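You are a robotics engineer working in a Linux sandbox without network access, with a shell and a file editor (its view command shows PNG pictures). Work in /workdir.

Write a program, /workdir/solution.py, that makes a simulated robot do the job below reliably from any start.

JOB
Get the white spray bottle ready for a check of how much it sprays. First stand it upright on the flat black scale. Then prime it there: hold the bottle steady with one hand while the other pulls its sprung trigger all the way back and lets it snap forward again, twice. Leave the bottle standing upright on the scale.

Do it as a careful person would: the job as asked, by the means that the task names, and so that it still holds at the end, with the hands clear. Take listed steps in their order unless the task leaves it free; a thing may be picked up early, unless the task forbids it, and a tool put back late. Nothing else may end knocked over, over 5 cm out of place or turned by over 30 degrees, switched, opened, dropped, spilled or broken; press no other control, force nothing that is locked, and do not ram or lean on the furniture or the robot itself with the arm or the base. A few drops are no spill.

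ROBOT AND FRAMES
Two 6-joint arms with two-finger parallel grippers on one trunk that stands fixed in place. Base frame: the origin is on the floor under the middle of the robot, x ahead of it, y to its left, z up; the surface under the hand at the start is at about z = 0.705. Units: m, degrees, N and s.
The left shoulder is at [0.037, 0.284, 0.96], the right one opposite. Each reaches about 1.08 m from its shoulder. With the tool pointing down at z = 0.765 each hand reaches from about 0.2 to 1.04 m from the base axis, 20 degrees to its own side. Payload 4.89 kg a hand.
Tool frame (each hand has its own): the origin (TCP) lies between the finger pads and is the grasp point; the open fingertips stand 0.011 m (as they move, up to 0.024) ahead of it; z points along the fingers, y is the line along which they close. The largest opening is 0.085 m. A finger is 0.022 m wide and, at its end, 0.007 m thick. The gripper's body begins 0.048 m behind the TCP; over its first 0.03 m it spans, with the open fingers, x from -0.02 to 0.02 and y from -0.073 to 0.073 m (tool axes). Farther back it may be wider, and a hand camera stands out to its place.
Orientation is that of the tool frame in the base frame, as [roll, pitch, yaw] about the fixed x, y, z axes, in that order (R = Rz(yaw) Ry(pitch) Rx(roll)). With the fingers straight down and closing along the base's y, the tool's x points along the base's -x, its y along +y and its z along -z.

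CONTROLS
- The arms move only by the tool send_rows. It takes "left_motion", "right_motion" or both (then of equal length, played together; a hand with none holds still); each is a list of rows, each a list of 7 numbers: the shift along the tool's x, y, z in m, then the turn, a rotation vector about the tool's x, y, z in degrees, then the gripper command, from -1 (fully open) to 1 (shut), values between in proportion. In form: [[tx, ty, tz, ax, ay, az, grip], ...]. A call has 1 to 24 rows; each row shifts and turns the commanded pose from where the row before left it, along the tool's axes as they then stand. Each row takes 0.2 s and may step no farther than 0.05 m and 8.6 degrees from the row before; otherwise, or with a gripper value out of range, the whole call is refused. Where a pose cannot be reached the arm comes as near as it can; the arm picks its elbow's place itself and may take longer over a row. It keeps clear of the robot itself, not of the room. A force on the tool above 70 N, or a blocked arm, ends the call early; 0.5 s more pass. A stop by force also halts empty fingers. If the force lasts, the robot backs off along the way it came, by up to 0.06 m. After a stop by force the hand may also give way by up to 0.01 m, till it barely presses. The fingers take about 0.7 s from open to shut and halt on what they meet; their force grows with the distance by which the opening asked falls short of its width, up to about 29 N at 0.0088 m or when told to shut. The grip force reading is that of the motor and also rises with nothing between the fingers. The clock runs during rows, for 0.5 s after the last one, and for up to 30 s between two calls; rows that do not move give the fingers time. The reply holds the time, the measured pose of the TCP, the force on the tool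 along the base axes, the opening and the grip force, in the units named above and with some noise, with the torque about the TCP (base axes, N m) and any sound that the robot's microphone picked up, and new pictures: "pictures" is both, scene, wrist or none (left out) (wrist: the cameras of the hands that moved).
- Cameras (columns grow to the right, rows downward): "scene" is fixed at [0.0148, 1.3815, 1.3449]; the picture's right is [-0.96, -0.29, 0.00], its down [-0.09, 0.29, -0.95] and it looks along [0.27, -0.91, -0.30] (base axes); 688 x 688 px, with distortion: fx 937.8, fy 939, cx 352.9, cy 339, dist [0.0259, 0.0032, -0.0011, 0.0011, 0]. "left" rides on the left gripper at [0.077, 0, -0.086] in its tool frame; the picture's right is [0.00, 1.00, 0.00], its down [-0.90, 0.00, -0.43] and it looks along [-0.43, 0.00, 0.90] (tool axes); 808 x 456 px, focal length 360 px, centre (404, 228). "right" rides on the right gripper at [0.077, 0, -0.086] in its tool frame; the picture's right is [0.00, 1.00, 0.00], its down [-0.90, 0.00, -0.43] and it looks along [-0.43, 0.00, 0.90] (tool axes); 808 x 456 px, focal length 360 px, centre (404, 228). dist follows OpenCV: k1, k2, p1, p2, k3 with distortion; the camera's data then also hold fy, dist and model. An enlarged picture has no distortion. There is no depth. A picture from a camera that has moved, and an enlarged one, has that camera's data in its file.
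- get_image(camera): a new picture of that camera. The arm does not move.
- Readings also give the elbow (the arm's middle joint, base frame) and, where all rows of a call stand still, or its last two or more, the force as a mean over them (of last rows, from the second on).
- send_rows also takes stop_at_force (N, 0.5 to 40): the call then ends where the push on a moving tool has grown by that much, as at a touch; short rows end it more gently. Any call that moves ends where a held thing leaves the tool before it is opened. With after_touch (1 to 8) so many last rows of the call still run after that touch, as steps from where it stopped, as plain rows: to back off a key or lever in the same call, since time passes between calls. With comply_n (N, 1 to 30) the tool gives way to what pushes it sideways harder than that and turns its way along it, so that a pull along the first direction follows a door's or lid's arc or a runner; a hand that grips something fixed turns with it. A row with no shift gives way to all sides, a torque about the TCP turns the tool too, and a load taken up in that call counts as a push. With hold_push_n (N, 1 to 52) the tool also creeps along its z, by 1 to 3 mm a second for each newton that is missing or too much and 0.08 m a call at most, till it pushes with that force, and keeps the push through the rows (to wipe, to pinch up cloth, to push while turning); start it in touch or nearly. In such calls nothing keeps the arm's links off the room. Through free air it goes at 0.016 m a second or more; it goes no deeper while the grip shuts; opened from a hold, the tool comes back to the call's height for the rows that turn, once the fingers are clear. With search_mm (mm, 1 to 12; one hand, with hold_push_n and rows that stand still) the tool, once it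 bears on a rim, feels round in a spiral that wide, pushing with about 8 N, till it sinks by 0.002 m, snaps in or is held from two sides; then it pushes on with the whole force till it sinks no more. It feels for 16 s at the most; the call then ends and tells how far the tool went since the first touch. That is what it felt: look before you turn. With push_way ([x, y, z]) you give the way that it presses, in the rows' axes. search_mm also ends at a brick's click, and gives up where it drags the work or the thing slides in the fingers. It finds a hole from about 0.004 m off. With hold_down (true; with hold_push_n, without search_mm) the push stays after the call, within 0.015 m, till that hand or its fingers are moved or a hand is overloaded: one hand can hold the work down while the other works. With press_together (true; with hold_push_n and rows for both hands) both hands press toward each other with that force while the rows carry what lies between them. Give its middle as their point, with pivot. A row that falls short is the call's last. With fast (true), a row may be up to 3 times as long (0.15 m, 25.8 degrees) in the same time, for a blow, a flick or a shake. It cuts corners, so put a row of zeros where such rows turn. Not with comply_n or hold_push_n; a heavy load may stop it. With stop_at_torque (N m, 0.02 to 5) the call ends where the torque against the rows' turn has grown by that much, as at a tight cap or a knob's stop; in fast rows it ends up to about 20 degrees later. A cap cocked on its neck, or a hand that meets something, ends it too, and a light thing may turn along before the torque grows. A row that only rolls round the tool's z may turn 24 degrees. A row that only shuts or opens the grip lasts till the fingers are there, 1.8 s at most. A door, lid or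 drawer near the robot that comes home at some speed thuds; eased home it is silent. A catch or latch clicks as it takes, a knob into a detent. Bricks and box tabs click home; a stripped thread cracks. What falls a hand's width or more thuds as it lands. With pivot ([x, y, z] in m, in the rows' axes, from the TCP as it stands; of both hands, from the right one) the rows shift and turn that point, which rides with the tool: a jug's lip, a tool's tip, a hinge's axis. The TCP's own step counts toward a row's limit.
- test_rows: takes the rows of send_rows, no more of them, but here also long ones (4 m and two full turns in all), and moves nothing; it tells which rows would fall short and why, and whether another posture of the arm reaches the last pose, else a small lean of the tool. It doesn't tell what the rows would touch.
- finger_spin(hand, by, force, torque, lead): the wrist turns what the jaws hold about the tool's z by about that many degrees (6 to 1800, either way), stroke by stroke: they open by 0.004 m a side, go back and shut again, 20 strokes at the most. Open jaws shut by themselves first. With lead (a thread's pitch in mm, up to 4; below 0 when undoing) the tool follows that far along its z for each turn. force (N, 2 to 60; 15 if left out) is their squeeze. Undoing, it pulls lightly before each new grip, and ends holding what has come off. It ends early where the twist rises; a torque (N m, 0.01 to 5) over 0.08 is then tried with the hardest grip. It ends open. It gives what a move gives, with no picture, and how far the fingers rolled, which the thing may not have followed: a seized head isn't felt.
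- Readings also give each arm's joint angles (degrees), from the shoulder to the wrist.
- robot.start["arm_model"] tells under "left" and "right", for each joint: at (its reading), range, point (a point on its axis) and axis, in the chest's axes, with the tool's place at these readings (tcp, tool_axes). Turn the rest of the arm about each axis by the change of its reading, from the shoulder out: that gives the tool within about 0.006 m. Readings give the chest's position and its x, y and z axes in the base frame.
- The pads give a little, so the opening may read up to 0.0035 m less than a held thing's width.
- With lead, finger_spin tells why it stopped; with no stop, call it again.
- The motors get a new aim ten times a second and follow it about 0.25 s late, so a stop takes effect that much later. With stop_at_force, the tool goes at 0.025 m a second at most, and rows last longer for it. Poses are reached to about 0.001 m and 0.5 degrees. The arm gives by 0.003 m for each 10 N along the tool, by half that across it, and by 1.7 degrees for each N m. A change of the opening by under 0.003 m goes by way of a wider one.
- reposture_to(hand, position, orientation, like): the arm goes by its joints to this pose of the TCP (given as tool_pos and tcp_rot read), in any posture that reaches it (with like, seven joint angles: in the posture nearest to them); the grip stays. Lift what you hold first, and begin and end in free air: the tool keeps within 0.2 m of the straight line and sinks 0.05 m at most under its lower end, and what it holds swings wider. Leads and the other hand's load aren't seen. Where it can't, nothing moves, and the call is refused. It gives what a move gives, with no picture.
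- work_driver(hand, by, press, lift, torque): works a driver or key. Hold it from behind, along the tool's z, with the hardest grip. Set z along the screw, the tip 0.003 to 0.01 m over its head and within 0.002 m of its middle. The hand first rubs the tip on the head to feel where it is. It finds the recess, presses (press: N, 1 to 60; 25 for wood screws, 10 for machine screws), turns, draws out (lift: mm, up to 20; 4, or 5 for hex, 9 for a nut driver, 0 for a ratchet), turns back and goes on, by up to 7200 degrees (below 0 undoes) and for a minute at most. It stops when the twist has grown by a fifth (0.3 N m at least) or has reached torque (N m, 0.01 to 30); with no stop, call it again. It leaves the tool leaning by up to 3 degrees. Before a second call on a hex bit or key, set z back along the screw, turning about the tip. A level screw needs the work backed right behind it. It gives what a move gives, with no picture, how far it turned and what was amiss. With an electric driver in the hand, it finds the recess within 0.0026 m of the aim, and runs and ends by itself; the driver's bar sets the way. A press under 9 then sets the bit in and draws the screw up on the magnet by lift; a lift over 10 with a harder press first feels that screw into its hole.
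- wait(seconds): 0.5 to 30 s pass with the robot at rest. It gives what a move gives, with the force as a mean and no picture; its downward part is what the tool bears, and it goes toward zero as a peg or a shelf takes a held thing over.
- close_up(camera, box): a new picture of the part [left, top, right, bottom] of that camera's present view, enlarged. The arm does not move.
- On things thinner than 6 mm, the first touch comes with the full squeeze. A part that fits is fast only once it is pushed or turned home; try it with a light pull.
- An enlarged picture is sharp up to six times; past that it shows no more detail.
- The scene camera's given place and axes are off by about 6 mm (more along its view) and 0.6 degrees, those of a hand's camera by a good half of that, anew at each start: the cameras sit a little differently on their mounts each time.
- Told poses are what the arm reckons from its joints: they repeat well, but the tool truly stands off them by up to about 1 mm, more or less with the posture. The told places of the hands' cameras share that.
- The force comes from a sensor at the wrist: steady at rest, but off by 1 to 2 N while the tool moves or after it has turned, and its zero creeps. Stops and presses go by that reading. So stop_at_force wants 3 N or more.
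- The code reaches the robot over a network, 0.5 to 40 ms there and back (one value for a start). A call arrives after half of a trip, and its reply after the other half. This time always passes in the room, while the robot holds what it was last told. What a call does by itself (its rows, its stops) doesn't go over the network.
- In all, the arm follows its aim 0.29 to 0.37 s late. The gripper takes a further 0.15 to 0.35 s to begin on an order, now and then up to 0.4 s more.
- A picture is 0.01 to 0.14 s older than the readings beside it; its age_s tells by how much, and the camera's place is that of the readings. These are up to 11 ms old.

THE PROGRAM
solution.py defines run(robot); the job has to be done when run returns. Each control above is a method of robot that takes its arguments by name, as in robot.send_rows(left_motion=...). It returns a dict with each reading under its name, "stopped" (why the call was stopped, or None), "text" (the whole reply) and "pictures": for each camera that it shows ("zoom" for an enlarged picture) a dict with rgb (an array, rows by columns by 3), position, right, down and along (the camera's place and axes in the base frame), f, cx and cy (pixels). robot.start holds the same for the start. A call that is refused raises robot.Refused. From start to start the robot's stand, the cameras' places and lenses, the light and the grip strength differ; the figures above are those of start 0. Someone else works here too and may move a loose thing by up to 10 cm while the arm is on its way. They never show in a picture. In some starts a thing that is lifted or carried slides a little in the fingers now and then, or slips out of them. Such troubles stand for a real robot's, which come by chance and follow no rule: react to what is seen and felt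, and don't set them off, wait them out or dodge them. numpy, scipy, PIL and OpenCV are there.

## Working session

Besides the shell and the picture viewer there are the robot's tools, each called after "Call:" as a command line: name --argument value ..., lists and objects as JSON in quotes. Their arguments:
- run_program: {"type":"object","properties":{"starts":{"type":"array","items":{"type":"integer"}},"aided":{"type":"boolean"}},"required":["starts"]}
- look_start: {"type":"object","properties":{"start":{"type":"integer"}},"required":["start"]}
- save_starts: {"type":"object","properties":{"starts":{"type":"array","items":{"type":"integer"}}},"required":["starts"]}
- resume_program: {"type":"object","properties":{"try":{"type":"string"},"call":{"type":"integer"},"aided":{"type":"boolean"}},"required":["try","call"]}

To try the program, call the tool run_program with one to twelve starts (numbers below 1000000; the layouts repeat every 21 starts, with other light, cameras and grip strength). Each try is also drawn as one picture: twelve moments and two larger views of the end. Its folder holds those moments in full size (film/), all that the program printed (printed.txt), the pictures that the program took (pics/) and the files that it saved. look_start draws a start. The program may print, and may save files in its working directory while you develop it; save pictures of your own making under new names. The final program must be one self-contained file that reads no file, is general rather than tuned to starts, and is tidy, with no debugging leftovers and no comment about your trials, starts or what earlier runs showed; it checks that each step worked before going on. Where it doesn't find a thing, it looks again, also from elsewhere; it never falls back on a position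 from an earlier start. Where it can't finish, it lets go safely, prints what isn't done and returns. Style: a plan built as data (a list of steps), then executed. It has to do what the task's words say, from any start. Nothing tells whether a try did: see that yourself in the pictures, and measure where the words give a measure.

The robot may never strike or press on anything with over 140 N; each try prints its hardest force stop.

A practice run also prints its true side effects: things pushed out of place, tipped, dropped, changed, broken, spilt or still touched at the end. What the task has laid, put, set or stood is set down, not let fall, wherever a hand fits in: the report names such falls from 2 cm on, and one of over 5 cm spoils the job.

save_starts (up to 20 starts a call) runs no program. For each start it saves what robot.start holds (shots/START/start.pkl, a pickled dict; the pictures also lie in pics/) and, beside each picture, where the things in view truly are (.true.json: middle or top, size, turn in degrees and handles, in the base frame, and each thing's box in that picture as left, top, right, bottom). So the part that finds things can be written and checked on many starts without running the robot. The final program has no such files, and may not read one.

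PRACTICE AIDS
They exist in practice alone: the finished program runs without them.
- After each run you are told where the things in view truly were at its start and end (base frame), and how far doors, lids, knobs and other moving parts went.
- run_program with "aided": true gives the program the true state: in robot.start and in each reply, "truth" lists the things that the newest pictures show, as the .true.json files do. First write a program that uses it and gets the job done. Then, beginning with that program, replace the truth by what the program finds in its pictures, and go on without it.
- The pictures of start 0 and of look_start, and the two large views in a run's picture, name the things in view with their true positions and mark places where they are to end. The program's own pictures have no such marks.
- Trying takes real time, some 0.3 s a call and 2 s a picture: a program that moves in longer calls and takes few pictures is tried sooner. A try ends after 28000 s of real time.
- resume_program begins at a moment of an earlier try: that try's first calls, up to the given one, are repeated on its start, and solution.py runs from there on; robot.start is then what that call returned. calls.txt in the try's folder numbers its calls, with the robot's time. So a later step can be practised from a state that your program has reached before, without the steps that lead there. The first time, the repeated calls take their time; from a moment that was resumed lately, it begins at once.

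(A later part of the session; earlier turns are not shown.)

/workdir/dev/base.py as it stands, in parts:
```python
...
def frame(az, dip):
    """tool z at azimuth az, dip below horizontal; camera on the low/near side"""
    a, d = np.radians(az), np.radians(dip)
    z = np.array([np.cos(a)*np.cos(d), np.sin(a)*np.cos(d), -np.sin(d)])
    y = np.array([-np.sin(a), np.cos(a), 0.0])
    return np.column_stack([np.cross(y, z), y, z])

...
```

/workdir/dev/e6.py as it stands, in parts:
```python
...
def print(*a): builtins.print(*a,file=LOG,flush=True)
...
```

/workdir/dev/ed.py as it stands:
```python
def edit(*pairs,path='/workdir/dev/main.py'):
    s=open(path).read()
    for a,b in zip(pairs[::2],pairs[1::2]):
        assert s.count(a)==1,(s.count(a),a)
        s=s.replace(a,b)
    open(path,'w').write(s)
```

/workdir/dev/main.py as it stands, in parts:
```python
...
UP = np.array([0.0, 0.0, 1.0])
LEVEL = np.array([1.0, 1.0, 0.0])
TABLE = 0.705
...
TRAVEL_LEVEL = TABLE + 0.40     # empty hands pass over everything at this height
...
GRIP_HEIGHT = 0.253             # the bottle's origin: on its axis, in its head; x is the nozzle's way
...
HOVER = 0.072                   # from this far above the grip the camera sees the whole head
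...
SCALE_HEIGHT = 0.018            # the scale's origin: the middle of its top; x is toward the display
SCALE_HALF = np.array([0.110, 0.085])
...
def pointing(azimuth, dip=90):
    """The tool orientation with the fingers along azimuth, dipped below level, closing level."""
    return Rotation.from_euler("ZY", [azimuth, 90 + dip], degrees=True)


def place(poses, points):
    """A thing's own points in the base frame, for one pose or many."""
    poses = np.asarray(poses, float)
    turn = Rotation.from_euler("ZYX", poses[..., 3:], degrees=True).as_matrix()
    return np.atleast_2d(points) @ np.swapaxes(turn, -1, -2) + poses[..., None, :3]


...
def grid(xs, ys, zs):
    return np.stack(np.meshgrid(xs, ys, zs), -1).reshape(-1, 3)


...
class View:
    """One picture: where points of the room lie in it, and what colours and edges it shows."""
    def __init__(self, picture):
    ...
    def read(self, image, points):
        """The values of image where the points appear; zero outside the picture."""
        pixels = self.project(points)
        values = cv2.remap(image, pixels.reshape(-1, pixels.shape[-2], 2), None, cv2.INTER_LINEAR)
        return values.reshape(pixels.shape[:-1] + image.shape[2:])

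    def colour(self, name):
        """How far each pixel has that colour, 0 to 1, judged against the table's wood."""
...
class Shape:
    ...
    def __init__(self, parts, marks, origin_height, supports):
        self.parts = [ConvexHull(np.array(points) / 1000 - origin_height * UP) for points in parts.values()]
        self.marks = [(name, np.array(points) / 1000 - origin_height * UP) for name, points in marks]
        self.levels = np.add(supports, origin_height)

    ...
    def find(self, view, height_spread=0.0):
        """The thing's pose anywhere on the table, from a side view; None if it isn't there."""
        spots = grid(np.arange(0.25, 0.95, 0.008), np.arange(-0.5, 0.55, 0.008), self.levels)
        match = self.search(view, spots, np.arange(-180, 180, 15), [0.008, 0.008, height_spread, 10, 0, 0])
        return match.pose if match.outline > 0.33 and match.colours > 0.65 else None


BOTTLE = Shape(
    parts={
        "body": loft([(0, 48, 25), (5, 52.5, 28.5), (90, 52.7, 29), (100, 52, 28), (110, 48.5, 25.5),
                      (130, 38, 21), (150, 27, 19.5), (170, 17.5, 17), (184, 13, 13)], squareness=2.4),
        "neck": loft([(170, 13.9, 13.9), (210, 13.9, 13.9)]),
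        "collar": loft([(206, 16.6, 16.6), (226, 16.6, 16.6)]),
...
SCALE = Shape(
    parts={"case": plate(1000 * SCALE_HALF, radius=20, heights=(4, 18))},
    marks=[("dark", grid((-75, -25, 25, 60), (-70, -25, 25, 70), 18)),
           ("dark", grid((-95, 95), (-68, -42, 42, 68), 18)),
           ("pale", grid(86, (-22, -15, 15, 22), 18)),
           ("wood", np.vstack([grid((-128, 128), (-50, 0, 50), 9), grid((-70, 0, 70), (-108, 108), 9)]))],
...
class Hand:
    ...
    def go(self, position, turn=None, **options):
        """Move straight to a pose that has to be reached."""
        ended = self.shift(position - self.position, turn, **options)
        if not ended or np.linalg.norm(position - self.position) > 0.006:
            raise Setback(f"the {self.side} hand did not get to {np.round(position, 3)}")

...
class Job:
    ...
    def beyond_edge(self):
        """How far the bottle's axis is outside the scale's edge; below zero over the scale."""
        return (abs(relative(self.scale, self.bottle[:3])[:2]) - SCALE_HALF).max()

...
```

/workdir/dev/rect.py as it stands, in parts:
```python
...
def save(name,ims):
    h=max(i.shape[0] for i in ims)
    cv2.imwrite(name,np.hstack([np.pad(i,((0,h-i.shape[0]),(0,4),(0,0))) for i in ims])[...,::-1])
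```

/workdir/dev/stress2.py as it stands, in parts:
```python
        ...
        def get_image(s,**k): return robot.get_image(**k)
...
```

```bash
cd /workdir && grep -E "find_things|see_scale|from_above|between" runs/015_start23/log.txt | cut -c1-150; ls runs/015_start23/pics | tr '\n' ' '; cat dev/data.py; cat dev/t6.py | head -40
```

```text
    find_things  B[385, -100, 962] [-1.1, 0.0, 0.0] q0.51 c0.90 S[598, 131, 723] [-1.3, 0.0, 0.0] q0.62 c0.69 
    see_from_above  B[380, -103, 950] [0.0, 0.0, 0.0] q0.47 c0.54 
    see_between_fingers  B[380, -102, 949] [-0.0, 0.0, 0.0] q0.48 c0.43 
    see_scale  S[598, 129, 723] [-1.3, 0.0, 0.0] q0.64 c0.74 True
    see_scale  S[598, 129, 723] [-1.2, 0.0, 0.0] q0.64 c0.71 True
    see_scale  S[599, 129, 723] [-1.2, 0.0, 0.0] q0.50 c0.69 True
    see_from_above  B[580, 130, 969] [-43.5, 0.0, 0.0] q0.45 c0.69 
    see_between_fingers  B[581, 130, 966] [-43.3, 0.0, 0.0] q0.46 c0.38 
    find_things  B[596, 184, 960] [-30.1, 0.0, 0.0] q0.43 c0.99 S[599, 133, 723] [-0.8, 0.0, 0.0] q0.56 c0.76 
    see_from_above  B[580, 128, 967] [-43.1, 0.0, 0.0] q0.47 c0.58 
    see_between_fingers  B[580, 129, 967] [-43.4, 0.0, 0.0] q0.44 c0.40 
    find_things  B[585, 132, 975] [-40.5, 0.0, 0.0] q0.44 c1.00 S[599, 133, 723] [-0.7, 0.0, 0.0] q0.55 c0.73 
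    see_from_above  B[577, 128, 969] [-42.6, 0.0, 0.0] q0.46 c0.65 
    see_between_fingers  B[578, 128, 966] [-42.8, 0.0, 0.0] q0.46 c0.37 
    see_from_above  B[576, 127, 967] [-42.9, 0.0, 0.0] q0.45 c0.62 
    see_scale  S[599, 134, 723] [-0.9, 0.0, 0.0] q0.55 c0.74 True
    see_from_above  B[575, 127, 968] [-42.5, 0.0, 0.0] q0.40 c0.58 
000_left.json 000_left.png 000_right.json 000_right.png 000_scene.json 000_scene.png 005_right.json 005_right.png 007_right.json 007_right.png 010_right.json 010_right.png 011_scene.json 011_scene.png 013_right.json 013_right.png 017_left.json 017_left.png 020_left.json 020_left.png 023_right.json 023_right.png 024_left.json 024_left.png 026_left.json 026_left.png 030_left.json 030_left.png 032_left.json 032_left.png 034_left.json 034_left.png 037_left.json 037_left.png 039_left.json 039_left.png 042_left.json 042_left.png 044_left.json 044_left.png 047_left.json 047_left.png 048_right.json 048_right.png 049_left.json 049_left.png 051_left.json 051_left.png 053_left.json 053_left.png 056_left.json 056_left.png 058_left.json 058_left.png 062_left.json 062_left.png 064_left.json 064_left.png 066_left.json 066_left.png 068_left.json 068_left.png 071_left.json 071_left.png 073_left.json 073_left.png 075_left.json 075_left.png 076_left.json 076_left.png 079_left.json 079_left.png 080_right.json 080_right.png 083_left.json 083_left.png 087_left.json 087_left.png 091_left.json 091_left.png 112_right.json 112_right.png 115_right.json 115_right.png 118_left.json 118_left.png 122_left.json 122_left.png 146_right.json 146_right.png 148_right.json 148_right.png 151_left.json 151_left.png 155_left.json 155_left.png 164_right.json 164_right.png 172_right.json 172_right.png 180_left.json 180_left.png 182_right.json 182_right.png 184_right.json 184_right.png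 185_left.json 185_left.png 187_right.json 187_right.png 190_right.json 190_right.png 192_right.json 192_right.png 193_scene.json 193_scene.png import pickle,glob,re,numpy as np
from scipy.spatial.transform import Rotation as Rot
def truth(r):
    T={}
    for t in r.get('truth',[]): T.setdefault(t['name'],t)
    b=T.get('spray bottle')
    if b is None: return None,T
    a=np.radians(b['yaw']+180)
    return dict(foot=np.array([b['centre'][0]-0.003*np.cos(a), b['centre'][1]-0.003*np.sin(a), b['centre'][2]-0.135]), yaw=(b['yaw']+360)%360-180, tilt=b['tilt']),T
def load(kinds,pat='runs/009_*'):
    for f in sorted(glob.glob(f'/workdir/{pat}/d*.pkl')):
        k=re.search(r'd\d+_(\w+).pkl',f)[1]
        if k not in kinds: continue
        r=pickle.load(open(f,'rb')); b,T=truth(r)
        if b is None or b['tilt']>20: continue
        (h,p),=r['pictures'].items()
        yield f.split('runs/')[1],h,p,r['state'],b,T
def shots(cams,ns=range(40)):
    import json
    for n in ns:
        s=pickle.load(open(f'/workdir/shots/{n}/start.pkl','rb'))
        T=[]
        for g in glob.glob(f'/workdir/shots/{n}/pics/*.true.json'):
            t=json.load(open(g)); T+=t if isinstance(t,list) else t['things']
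        b,T=truth({'truth':T})
        for c in cams: yield f'shot{n}_{c}',c,s['pictures'][c],s,b,T
import sys,json; sys.path.insert(0,'/workdir/dev')
from main import *
from PIL import Image
np.set_printoptions(suppress=True,linewidth=200)
def load(f):
    p=json.load(open(f+'.json')); p['rgb']=np.array(Image.open(f+'.png').convert('RGB')); return p
ims=[]
for f,pos,az,poses in(('042',[.576,.130,.983],-42.5,[[.581,.130,.991,-42.3,.9,-.5],[.578,.131,.984,-42.4,.5,-.5]]),('051',[.576,.129,.983],-42.3,[[.582,.129,.993,-41.5,1.4,-.7],[.578,.131,.984,-42.4,.5,-.5]])):
    p=load(f'/workdir/runs/012_start103/pics/{f}_left'); v=View(p); v.mask_fingers([*pos,az+180,0,180],.024)
    for pose in poses:
        m=BOTTLE.fit(v,pose,[.0005,.0005,.0003,.3,.2,.2]); print(m)
        im=cv2.resize(p['rgb'][60:,324:484],None,fx=2,fy=2,interpolation=cv2.INTER_CUBIC)
        pts,_=BOTTLE.outline(v,m.pose)
        for u in (v.project(place(m.pose,pts))-[324,60])*2+.5: cv2.circle(im,tuple(int(round(a)) for a in u),0,(0,255,0),-1)
        ims.append(im)
Image.fromarray(np.hstack(ims)).save('/tmp/m.png')
```

```bash
cd /workdir && cat > dev/t8.py <<'EOF'
import sys,json; sys.path.insert(0,'/workdir/dev')
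from main import *
from PIL import Image
def load(f):
    p=json.load(open(f+'.json')); p['rgb']=np.array(Image.open(f+'.png').convert('RGB')); return p
p=load('/workdir/runs/015_start23/pics/013_right'); v=View(p)
pose=[.598,.131,.723,-1.3,0,0]
for n,pts in SCALE.marks: print(n,v.read(v.colour(n),place(pose,pts)).round(1))
lab=np.zeros_like(v.rgb)
for n,c in dict(wood=(150,110,0),orange=(255,0,0),pale=(200,200,200),dark=(0,0,255)).items(): lab+=v.colour(n)[...,None]*np.array(c)
q=load('/workdir/runs/015_start23/pics/017_left')
Image.fromarray(np.hstack([p['rgb'][:,200:560],np.clip(lab,0,255).astype(np.uint8)[:,200:560],q['rgb'][:,230:590]])).save('/tmp/m.png')
EOF
python3 dev/t8.py
```

```text
dark [1.  1.  0.9 0.  1.  1.  1.  1.  1.  1.  1.  1.  1.  1.  1.  0.9]
dark [1.  0.4 1.  0.  1.  0.4 1.  0.3]
pale [1. 1. 1. 1.]
wood [0.5 0.  0.8 0.  0.1 0.  0.  0.2 0.2 0.1 0.4 0. ]
```

View /tmp/m.png

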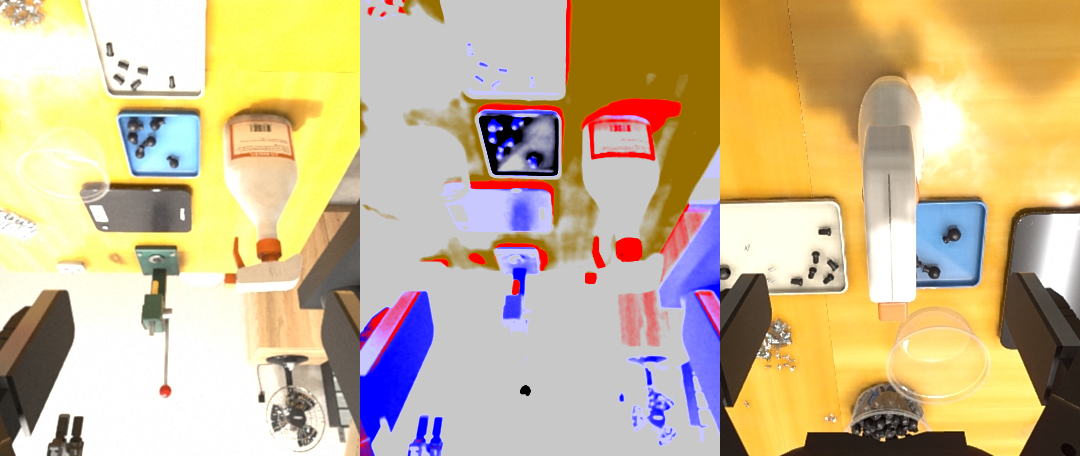

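Call:
save_starts --starts '[40,41,42,43,44,45,46,47,48,49,50,51,52,53,54,55,56,57,58,59]'

```text
shots/40: start.pkl, pics/000_scene.true.json, pics/000_right.true.json, pics/000_left.true.json
shots/41: start.pkl, pics/000_scene.true.json, pics/000_right.true.json, pics/000_left.true.json
shots/42: start.pkl, pics/000_scene.true.json, pics/000_right.true.json, pics/000_left.true.json
shots/43: start.pkl, pics/000_scene.true.json, pics/000_right.true.json, pics/000_left.true.json
shots/44: start.pkl, pics/000_scene.true.json, pics/000_right.true.json, pics/000_left.true.json
shots/45: start.pkl, pics/000_scene.true.json, pics/000_right.true.json, pics/000_left.true.json
shots/46: start.pkl, pics/000_scene.true.json, pics/000_right.true.json, pics/000_left.true.json
shots/47: start.pkl, pics/000_scene.true.json, pics/000_right.true.json, pics/000_left.true.json
shots/48: start.pkl, pics/000_scene.true.json, pics/000_right.true.json, pics/000_left.true.json
shots/49: start.pkl, pics/000_scene.true.json, pics/000_right.true.json, pics/000_left.true.json
shots/50: start.pkl, pics/000_scene.true.json, pics/000_right.true.json, pics/000_left.true.json
shots/51: start.pkl, pics/000_scene.true.json, pics/000_right.true.json, pics/000_left.true.json
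shots/52: start.pkl, pics/000_scene.true.json, pics/000_right.true.json, pics/000_left.true.json
shots/53: start.pkl, pics/000_scene.true.json, pics/000_right.true.json, pics/000_left.true.json
shots/54: start.pkl, pics/000_scene.true.json, pics/000_right.true.json, pics/000_left.true.json
shots/55: start.pkl, pics/000_scene.true.json, pics/000_right.true.json, pics/000_left.true.json
shots/56: start.pkl, pics/000_scene.true.json, pics/000_right.true.json, pics/000_left.true.json
shots/57: start.pkl, pics/000_scene.true.json, pics/000_right.true.json, pics/000_left.true.json
shots/58: start.pkl, pics/000_scene.true.json, pics/000_right.true.json, pics/000_left.true.json
shots/59: start.pkl, pics/000_scene.true.json, pics/000_right.true.json, pics/000_left.true.json
```

```bash
cd /workdir && cat > dev/light.py <<'EOF'
import pickle,glob,numpy as np,cv2
rows=[]
for f in glob.glob('/workdir/shots/*/start.pkl'):
    s=pickle.load(open(f,'rb')); n=int(f.split('/')[-2])
    for k in ('left','right'):
        im=s['pictures'][k]['rgb']; a=im.astype(float); r,g,b=a[...,0],a[...,1],a[...,2]
        w=(r-b)/(r+8); h=(g-b)/np.maximum(r-b,8); m=(w>0.3)&(h>0.25)&(r>40)
        gr=cv2.cvtColor(im,cv2.COLOR_RGB2GRAY).astype(np.float32)
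        noise=np.median(abs(gr-cv2.GaussianBlur(gr,(0,0),1.5))[m])
        e=lambda s:np.percentile(np.hypot(*np.gradient(cv2.GaussianBlur(gr,(0,0),s))),99.7)
        rows.append((n,k[0],np.median(r[m]),np.median(g[m]),np.median(w[m]),np.median(h[m]),(r[m]>252).mean(),noise/np.median(gr[m])*100,e(.5)/e(3)))
for i,name in enumerate(['red','green','warmth','hue','sat','noise','sharp']):
    R=sorted(rows,key=lambda r:r[i+2]); f=lambda r:f'{r[0]}{r[1]}:{r[i+2]:.2f}'
    print(name,'LOW',*map(f,R[:5]),'MED',f(R[len(R)//2]),'HIGH',*map(f,R[-6:]), '| 23:',*[f(r) for r in R if r[0]==23])
EOF
python3 dev/light.py
```

```text
red LOW 46r:150.00 19r:164.00 27l:166.00 58r:171.00 19l:173.00 MED 13l:212.00 HIGH 12l:252.00 57l:253.00 55l:253.00 23l:254.00 23r:254.00 2l:254.00 | 23: 23l:254.00 23r:254.00
green LOW 46r:102.00 19r:115.00 58r:118.00 30r:119.00 27l:122.00 MED 29l:153.00 HIGH 2r:193.00 57l:196.00 35l:202.00 23l:214.00 2l:216.00 23r:240.00 | 23: 23l:214.00 23r:240.00
warmth LOW 23l:0.47 2l:0.50 35l:0.52 23r:0.56 57l:0.59 MED 40r:0.68 HIGH 50r:0.74 0r:0.74 5r:0.75 43r:0.75 16r:0.75 30r:0.76 | 23: 23l:0.47 23r:0.56
hue LOW 0l:0.56 43l:0.57 30r:0.57 15r:0.58 48l:0.58 MED 40l:0.61 HIGH 23l:0.67 42l:0.69 35l:0.69 15l:0.73 2l:0.75 23r:0.91 | 23: 23l:0.67 23r:0.91
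sat LOW 54l:0.00 39l:0.00 42l:0.00 27l:0.00 46r:0.00 MED 50l:0.00 HIGH 35l:0.50 55l:0.52 57l:0.57 2l:0.59 23l:0.68 23r:0.74 | 23: 23l:0.68 23r:0.74
noise LOW 23l:0.32 2l:0.33 23r:0.35 33l:0.38 0r:0.39 MED 48l:0.62 HIGH 42r:1.08 17r:1.08 39l:1.13 38l:1.19 30r:1.23 49r:1.26 | 23: 23l:0.32 23r:0.35
sharp LOW 34r:2.51 34l:2.57 11l:2.65 26r:2.69 35l:2.70 MED 1r:3.54 HIGH 42r:4.45 27l:4.46 40l:4.51 21l:4.52 15r:4.55 0l:4.66 | 23: 23r:3.04 23l:3.50
```

Call:
save_starts --starts '[60,61,62,63,64,65,66,67,68,69,70,71,72,73,74,75,76,77,78,79]'

```text
shots/60: start.pkl, pics/000_scene.true.json, pics/000_right.true.json, pics/000_left.true.json
shots/61: start.pkl, pics/000_scene.true.json, pics/000_right.true.json, pics/000_left.true.json
shots/62: start.pkl, pics/000_scene.true.json, pics/000_right.true.json, pics/000_left.true.json
shots/63: start.pkl, pics/000_scene.true.json, pics/000_right.true.json, pics/000_left.true.json
shots/64: start.pkl, pics/000_scene.true.json, pics/000_right.true.json, pics/000_left.true.json
shots/65: start.pkl, pics/000_scene.true.json, pics/000_right.true.json, pics/000_left.true.json
shots/66: start.pkl, pics/000_scene.true.json, pics/000_right.true.json, pics/000_left.true.json
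shots/67: start.pkl, pics/000_scene.true.json, pics/000_right.true.json, pics/000_left.true.json
shots/68: start.pkl, pics/000_scene.true.json, pics/000_right.true.json, pics/000_left.true.json
shots/69: start.pkl, pics/000_scene.true.json, pics/000_right.true.json, pics/000_left.true.json
shots/70: start.pkl, pics/000_scene.true.json, pics/000_right.true.json, pics/000_left.true.json
shots/71: start.pkl, pics/000_scene.true.json, pics/000_right.true.json, pics/000_left.true.json
shots/72: start.pkl, pics/000_scene.true.json, pics/000_right.true.json, pics/000_left.true.json
shots/73: start.pkl, pics/000_scene.true.json, pics/000_right.true.json, pics/000_left.true.json
shots/74: start.pkl, pics/000_scene.true.json, pics/000_right.true.json, pics/000_left.true.json
shots/75: start.pkl, pics/000_scene.true.json, pics/000_right.true.json, pics/000_left.true.json
shots/76: start.pkl, pics/000_scene.true.json, pics/000_right.true.json, pics/000_left.true.json
shots/77: start.pkl, pics/000_scene.true.json, pics/000_right.true.json, pics/000_left.true.json
shots/78: start.pkl, pics/000_scene.true.json, pics/000_right.true.json, pics/000_left.true.json
shots/79: start.pkl, pics/000_scene.true.json, pics/000_right.true.json, pics/000_left.true.json
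```

Call:
save_starts --starts '[80,81,82,83,84,85,86,87,88,89,90,91,92,93,94,95,96,97,98,99]'

```text
shots/80: start.pkl, pics/000_scene.true.json, pics/000_right.true.json, pics/000_left.true.json
shots/81: start.pkl, pics/000_scene.true.json, pics/000_right.true.json, pics/000_left.true.json
shots/82: start.pkl, pics/000_scene.true.json, pics/000_right.true.json, pics/000_left.true.json
shots/83: start.pkl, pics/000_scene.true.json, pics/000_right.true.json, pics/000_left.true.json
shots/84: start.pkl, pics/000_scene.true.json, pics/000_right.true.json, pics/000_left.true.json
shots/85: start.pkl, pics/000_scene.true.json, pics/000_right.true.json, pics/000_left.true.json
shots/86: start.pkl, pics/000_scene.true.json, pics/000_right.true.json, pics/000_left.true.json
shots/87: start.pkl, pics/000_scene.true.json, pics/000_right.true.json, pics/000_left.true.json
shots/88: start.pkl, pics/000_scene.true.json, pics/000_right.true.json, pics/000_left.true.json
shots/89: start.pkl, pics/000_scene.true.json, pics/000_right.true.json, pics/000_left.true.json
shots/90: start.pkl, pics/000_scene.true.json, pics/000_right.true.json, pics/000_left.true.json
shots/91: start.pkl, pics/000_scene.true.json, pics/000_right.true.json, pics/000_left.true.json
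shots/92: start.pkl, pics/000_scene.true.json, pics/000_right.true.json, pics/000_left.true.json
shots/93: start.pkl, pics/000_scene.true.json, pics/000_right.true.json, pics/000_left.true.json
shots/94: start.pkl, pics/000_scene.true.json, pics/000_right.true.json, pics/000_left.true.json
shots/95: start.pkl, pics/000_scene.true.json, pics/000_right.true.json, pics/000_left.true.json
shots/96: start.pkl, pics/000_scene.true.json, pics/000_right.true.json, pics/000_left.true.json
shots/97: start.pkl, pics/000_scene.true.json, pics/000_right.true.json, pics/000_left.true.json
shots/98: start.pkl, pics/000_scene.true.json, pics/000_right.true.json, pics/000_left.true.json
shots/99: start.pkl, pics/000_scene.true.json, pics/000_right.true.json, pics/000_left.true.json
```

Call:
save_starts --starts '[120,121,122,123,124,125,126,127,128,129,130,131,132,133,134,135,136,137,138,139]'

```text
shots/120: start.pkl, pics/000_scene.true.json, pics/000_right.true.json, pics/000_left.true.json
shots/121: start.pkl, pics/000_scene.true.json, pics/000_right.true.json, pics/000_left.true.json
shots/122: start.pkl, pics/000_scene.true.json, pics/000_right.true.json, pics/000_left.true.json
shots/123: start.pkl, pics/000_scene.true.json, pics/000_right.true.json, pics/000_left.true.json
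shots/124: start.pkl, pics/000_scene.true.json, pics/000_right.true.json, pics/000_left.true.json
shots/125: start.pkl, pics/000_scene.true.json, pics/000_right.true.json, pics/000_left.true.json
shots/126: start.pkl, pics/000_scene.true.json, pics/000_right.true.json, pics/000_left.true.json
shots/127: start.pkl, pics/000_scene.true.json, pics/000_right.true.json, pics/000_left.true.json
shots/128: start.pkl, pics/000_scene.true.json, pics/000_right.true.json, pics/000_left.true.json
shots/129: start.pkl, pics/000_scene.true.json, pics/000_right.true.json, pics/000_left.true.json
shots/130: start.pkl, pics/000_scene.true.json, pics/000_right.true.json, pics/000_left.true.json
shots/131: start.pkl, pics/000_scene.true.json, pics/000_right.true.json, pics/000_left.true.json
shots/132: start.pkl, pics/000_scene.true.json, pics/000_right.true.json, pics/000_left.true.json
shots/133: start.pkl, pics/000_scene.true.json, pics/000_right.true.json, pics/000_left.true.json
shots/134: start.pkl, pics/000_scene.true.json, pics/000_right.true.json, pics/000_left.true.json
shots/135: start.pkl, pics/000_scene.true.json, pics/000_right.true.json, pics/000_left.true.json
shots/136: start.pkl, pics/000_scene.true.json, pics/000_right.true.json, pics/000_left.true.json
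shots/137: start.pkl, pics/000_scene.true.json, pics/000_right.true.json, pics/000_left.true.json
shots/138: start.pkl, pics/000_scene.true.json, pics/000_right.true.json, pics/000_left.true.json
shots/139: start.pkl, pics/000_scene.true.json, pics/000_right.true.json, pics/000_left.true.json
```

Call:
save_starts --starts '[140,141,142,143,144,145,146,147,148,149,150,151,152,153,154,155,156,157,158,159]'

```text
shots/140: start.pkl, pics/000_scene.true.json, pics/000_right.true.json, pics/000_left.true.json
shots/141: start.pkl, pics/000_scene.true.json, pics/000_right.true.json, pics/000_left.true.json
shots/142: start.pkl, pics/000_scene.true.json, pics/000_right.true.json, pics/000_left.true.json
shots/143: start.pkl, pics/000_scene.true.json, pics/000_right.true.json, pics/000_left.true.json
shots/144: start.pkl, pics/000_scene.true.json, pics/000_right.true.json, pics/000_left.true.json
shots/145: start.pkl, pics/000_scene.true.json, pics/000_right.true.json, pics/000_left.true.json
shots/146: start.pkl, pics/000_scene.true.json, pics/000_right.true.json, pics/000_left.true.json
shots/147: start.pkl, pics/000_scene.true.json, pics/000_right.true.json, pics/000_left.true.json
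shots/148: start.pkl, pics/000_scene.true.json, pics/000_right.true.json, pics/000_left.true.json
shots/149: start.pkl, pics/000_scene.true.json, pics/000_right.true.json, pics/000_left.true.json
shots/150: start.pkl, pics/000_scene.true.json, pics/000_right.true.json, pics/000_left.true.json
shots/151: start.pkl, pics/000_scene.true.json, pics/000_right.true.json, pics/000_left.true.json
shots/152: start.pkl, pics/000_scene.true.json, pics/000_right.true.json, pics/000_left.true.json
shots/153: start.pkl, pics/000_scene.true.json, pics/000_right.true.json, pics/000_left.true.json
shots/154: start.pkl, pics/000_scene.true.json, pics/000_right.true.json, pics/000_left.true.json
shots/155: start.pkl, pics/000_scene.true.json, pics/000_right.true.json, pics/000_left.true.json
shots/156: start.pkl, pics/000_scene.true.json, pics/000_right.true.json, pics/000_left.true.json
shots/157: start.pkl, pics/000_scene.true.json, pics/000_right.true.json, pics/000_left.true.json
shots/158: start.pkl, pics/000_scene.true.json, pics/000_right.true.json, pics/000_left.true.json
shots/159: start.pkl, pics/000_scene.true.json, pics/000_right.true.json, pics/000_left.true.json
```

Call:
save_starts --starts '[160,161,162,163,164,165,166,167,168,169,170,171,172,173,174,175,176,177,178,179]'

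```text
shots/160: start.pkl, pics/000_scene.true.json, pics/000_right.true.json, pics/000_left.true.json
shots/161: start.pkl, pics/000_scene.true.json, pics/000_right.true.json, pics/000_left.true.json
shots/162: start.pkl, pics/000_scene.true.json, pics/000_right.true.json, pics/000_left.true.json
shots/163: start.pkl, pics/000_scene.true.json, pics/000_right.true.json, pics/000_left.true.json
shots/164: start.pkl, pics/000_scene.true.json, pics/000_right.true.json, pics/000_left.true.json
shots/165: start.pkl, pics/000_scene.true.json, pics/000_right.true.json, pics/000_left.true.json
shots/166: start.pkl, pics/000_scene.true.json, pics/000_right.true.json, pics/000_left.true.json
shots/167: start.pkl, pics/000_scene.true.json, pics/000_right.true.json, pics/000_left.true.json
shots/168: start.pkl, pics/000_scene.true.json, pics/000_right.true.json, pics/000_left.true.json
shots/169: start.pkl, pics/000_scene.true.json, pics/000_right.true.json, pics/000_left.true.json
shots/170: start.pkl, pics/000_scene.true.json, pics/000_right.true.json, pics/000_left.true.json
shots/171: start.pkl, pics/000_scene.true.json, pics/000_right.true.json, pics/000_left.true.json
shots/172: start.pkl, pics/000_scene.true.json, pics/000_right.true.json, pics/000_left.true.json
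shots/173: start.pkl, pics/000_scene.true.json, pics/000_right.true.json, pics/000_left.true.json
shots/174: start.pkl, pics/000_scene.true.json, pics/000_right.true.json, pics/000_left.true.json
shots/175: start.pkl, pics/000_scene.true.json, pics/000_right.true.json, pics/000_left.true.json
shots/176: start.pkl, pics/000_scene.true.json, pics/000_right.true.json, pics/000_left.true.json
shots/177: start.pkl, pics/000_scene.true.json, pics/000_right.true.json, pics/000_left.true.json
shots/178: start.pkl, pics/000_scene.true.json, pics/000_right.true.json, pics/000_left.true.json
shots/179: start.pkl, pics/000_scene.true.json, pics/000_right.true.json, pics/000_left.true.json
```

Call:
save_starts --starts '[180,181,182,183,184,185,186,187,188,189,190,191,192,193,194,195,196,197,198,199]'

```text
shots/180: start.pkl, pics/000_scene.true.json, pics/000_right.true.json, pics/000_left.true.json
shots/181: start.pkl, pics/000_scene.true.json, pics/000_right.true.json, pics/000_left.true.json
shots/182: start.pkl, pics/000_scene.true.json, pics/000_right.true.json, pics/000_left.true.json
shots/183: start.pkl, pics/000_scene.true.json, pics/000_right.true.json, pics/000_left.true.json
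shots/184: start.pkl, pics/000_scene.true.json, pics/000_right.true.json, pics/000_left.true.json
shots/185: start.pkl, pics/000_scene.true.json, pics/000_right.true.json, pics/000_left.true.json
shots/186: start.pkl, pics/000_scene.true.json, pics/000_right.true.json, pics/000_left.true.json
shots/187: start.pkl, pics/000_scene.true.json, pics/000_right.true.json, pics/000_left.true.json
shots/188: start.pkl, pics/000_scene.true.json, pics/000_right.true.json, pics/000_left.true.json
shots/189: start.pkl, pics/000_scene.true.json, pics/000_right.true.json, pics/000_left.true.json
shots/190: start.pkl, pics/000_scene.true.json, pics/000_right.true.json, pics/000_left.true.json
shots/191: start.pkl, pics/000_scene.true.json, pics/000_right.true.json, pics/000_left.true.json
shots/192: start.pkl, pics/000_scene.true.json, pics/000_right.true.json, pics/000_left.true.json
shots/193: start.pkl, pics/000_scene.true.json, pics/000_right.true.json, pics/000_left.true.json
shots/194: start.pkl, pics/000_scene.true.json, pics/000_right.true.json, pics/000_left.true.json
shots/195: start.pkl, pics/000_scene.true.json, pics/000_right.true.json, pics/000_left.true.json
shots/196: start.pkl, pics/000_scene.true.json, pics/000_right.true.json, pics/000_left.true.json
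shots/197: start.pkl, pics/000_scene.true.json, pics/000_right.true.json, pics/000_left.true.json
shots/198: start.pkl, pics/000_scene.true.json, pics/000_right.true.json, pics/000_left.true.json
shots/199: start.pkl, pics/000_scene.true.json, pics/000_right.true.json, pics/000_left.true.json
```

```bash
cd /workdir; python3 dev/light.py
```

```text
red LOW 46r:150.00 134r:162.00 19r:164.00 27l:166.00 89l:166.00 MED 183r:218.00 HIGH 164l:254.00 122l:254.00 127l:254.00 192l:254.00 82l:254.00 179r:255.00 | 23: 23l:254.00 23r:254.00
green LOW 46r:102.00 89l:113.00 19r:115.00 134r:118.00 58r:118.00 MED 130r:155.00 HIGH 23l:214.00 2l:216.00 122l:217.00 192l:218.00 179r:226.00 23r:240.00 | 23: 23l:214.00 23r:240.00
warmth LOW 23l:0.47 192l:0.47 179r:0.50 2l:0.50 87l:0.52 MED 135l:0.68 HIGH 5r:0.75 99r:0.75 43r:0.75 16r:0.75 30r:0.76 97r:0.76 | 23: 23l:0.47 23r:0.56
hue LOW 165l:0.48 178l:0.51 129l:0.51 120r:0.52 168r:0.52 MED 73r:0.61 HIGH 15l:0.73 192l:0.74 2l:0.75 122l:0.77 179r:0.83 23r:0.91 | 23: 23l:0.67 23r:0.91
sat LOW 84l:0.00 75l:0.00 134r:0.00 54l:0.00 39l:0.00 MED 132r:0.01 HIGH 164l:0.62 192l:0.64 23l:0.68 122l:0.68 23r:0.74 179r:0.75 | 23: 23l:0.68 23r:0.74
noise LOW 23l:0.32 179r:0.33 2l:0.33 23r:0.35 122l:0.36 MED 90l:0.61 HIGH 168l:1.17 38l:1.19 68r:1.20 30r:1.23 129r:1.23 49r:1.26 | 23: 23l:0.32 23r:0.35
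sharp LOW 135r:2.41 157r:2.50 34r:2.51 91l:2.52 147r:2.52 MED 26l:3.53 HIGH 21l:4.52 15r:4.55 95l:4.56 125r:4.59 0l:4.66 95r:4.71 | 23: 23r:3.04 23l:3.50
```

```bash
cd /workdir && python3 - <<'EOF'
import sys; sys.path.insert(0,'dev')
from ed import edit
edit(
'''    def __init__(self, parts, marks, origin_height, supports):''','''    def __init__(self, parts, marks, origin_height):''',
'''        self.levels = np.add(supports, origin_height)
''','',
'''    def find(self, view, height_spread=0.0):
        """The thing's pose anywhere on the table, from a side view; None if it isn't there."""
        spots = grid(np.arange(0.25, 0.95, 0.008), np.arange(-0.5, 0.55, 0.008), self.levels)
''','''    def find(self, view, spots, height_spread=0.0):
        """The thing's pose near any of the spots, from a side view; None if it isn't there."""
''',
'''origin_height=GRIP_HEIGHT, supports=[TABLE, TABLE + SCALE_HEIGHT])''','''origin_height=GRIP_HEIGHT)''',
'''origin_height=SCALE_HEIGHT, supports=[TABLE])
''','''origin_height=SCALE_HEIGHT)

TABLE_SPOTS = grid(np.arange(0.25, 0.95, 0.008), np.arange(-0.5, 0.55, 0.008), TABLE)
''',
'''def relative(pose, point):
    """A point of the base frame in a thing's own frame."""
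    return Rotation.from_euler("ZYX", pose[3:], degrees=True).inv().apply(point - pose[:3])''',
'''def relative(pose, points):
    """Points of the base frame in a thing's own frame."""
    return Rotation.from_euler("ZYX", pose[3:], degrees=True).inv().apply(points - pose[:3])''',
'''    def beyond_edge(self):
        """How far the bottle's axis is outside the scale's edge; below zero over the scale."""
        return (abs(relative(self.scale, self.bottle[:3])[:2]) - SCALE_HALF).max()

    def standing_level(self):
        return TABLE + GRIP_HEIGHT + (SCALE_HEIGHT if self.beyond_edge() < 0 else 0)
''','''    def beyond_edge(self, spots):
        """How far each spot is outside the scale's edge; below zero over the scale."""
        return (abs(relative(self.scale, spots)[..., :2]) - SCALE_HALF).max(-1)

    def standing(self, spots):
        """The bottle's origin if it stands at each spot, on the table or on the scale."""
        level = TABLE + GRIP_HEIGHT + SCALE_HEIGHT * (self.beyond_edge(spots) < 0)
        return spots * LEVEL + np.multiply.outer(level, UP)
''',
'''        yield View(self.robot.get_image(camera="scene")["pictures"]["scene"])
''','',
'''        self.robot = robot
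        self.left, self.right''','''        self.left, self.right''',
'''                self.scale = SCALE.find(view)
            if self.bottle is None:
                self.bottle = BOTTLE.find(view, height_spread=0.003)
            if self.scale is not None and self.bottle is not None:
                return
''','''                self.scale = SCALE.find(view, TABLE_SPOTS + SCALE_HEIGHT * UP)
            if self.scale is not None:
                self.bottle = BOTTLE.find(view, self.standing(TABLE_SPOTS), height_spread=0.003)
            if self.bottle is not None:
                return
''',
'''            pose = match.pose if match.outline > 0.45 and match.colours > 0.75 else SCALE.find(view)
''','''            in_place = match.outline > 0.45 and match.colours > 0.75
            pose = match.pose if in_place else SCALE.find(view, TABLE_SPOTS + SCALE_HEIGHT * UP)
''',
'''        spots = grid(self.bottle[0] + reach, self.bottle[1] + reach, self.standing_level())''',
'''        spots = self.standing(self.bottle[:3] + grid(reach, reach, 0))''',
'''        self.bottle = seen.copy()
        self.bottle[2] = self.standing_level()
''','''        self.bottle = np.append(self.standing(seen[:3]), seen[3:])
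''',
'''        for level in (TRAVEL_LEVEL, self.standing_level() + HOVER):
            self.left.go(np.array([*self.bottle[:2], level]), pointing(self.bottle[3]))
''','''        head, turn = self.standing(self.bottle[:3]), pointing(self.bottle[3])
        self.left.go(head * LEVEL + TRAVEL_LEVEL * UP, turn)
        self.left.go(head + HOVER * UP, turn)
''',
'''            if self.beyond_edge() > 0:''','''            if self.beyond_edge(self.bottle[:3]) > 0:''',
'''            if abs(self.beyond_edge()) < FOOT''','''            if abs(self.beyond_edge(self.left.position)) < FOOT''',
'''            if force > 20 or (before > 8 and force > before + 3):''','''            if force > np.clip(before + 3, 13, 20):''',
)
EOF
cat dev/main.py dev/debug.py > solution.py; python3 -c "import sys; sys.path.insert(0,'dev'); import main"
```

```text
(no output)
```

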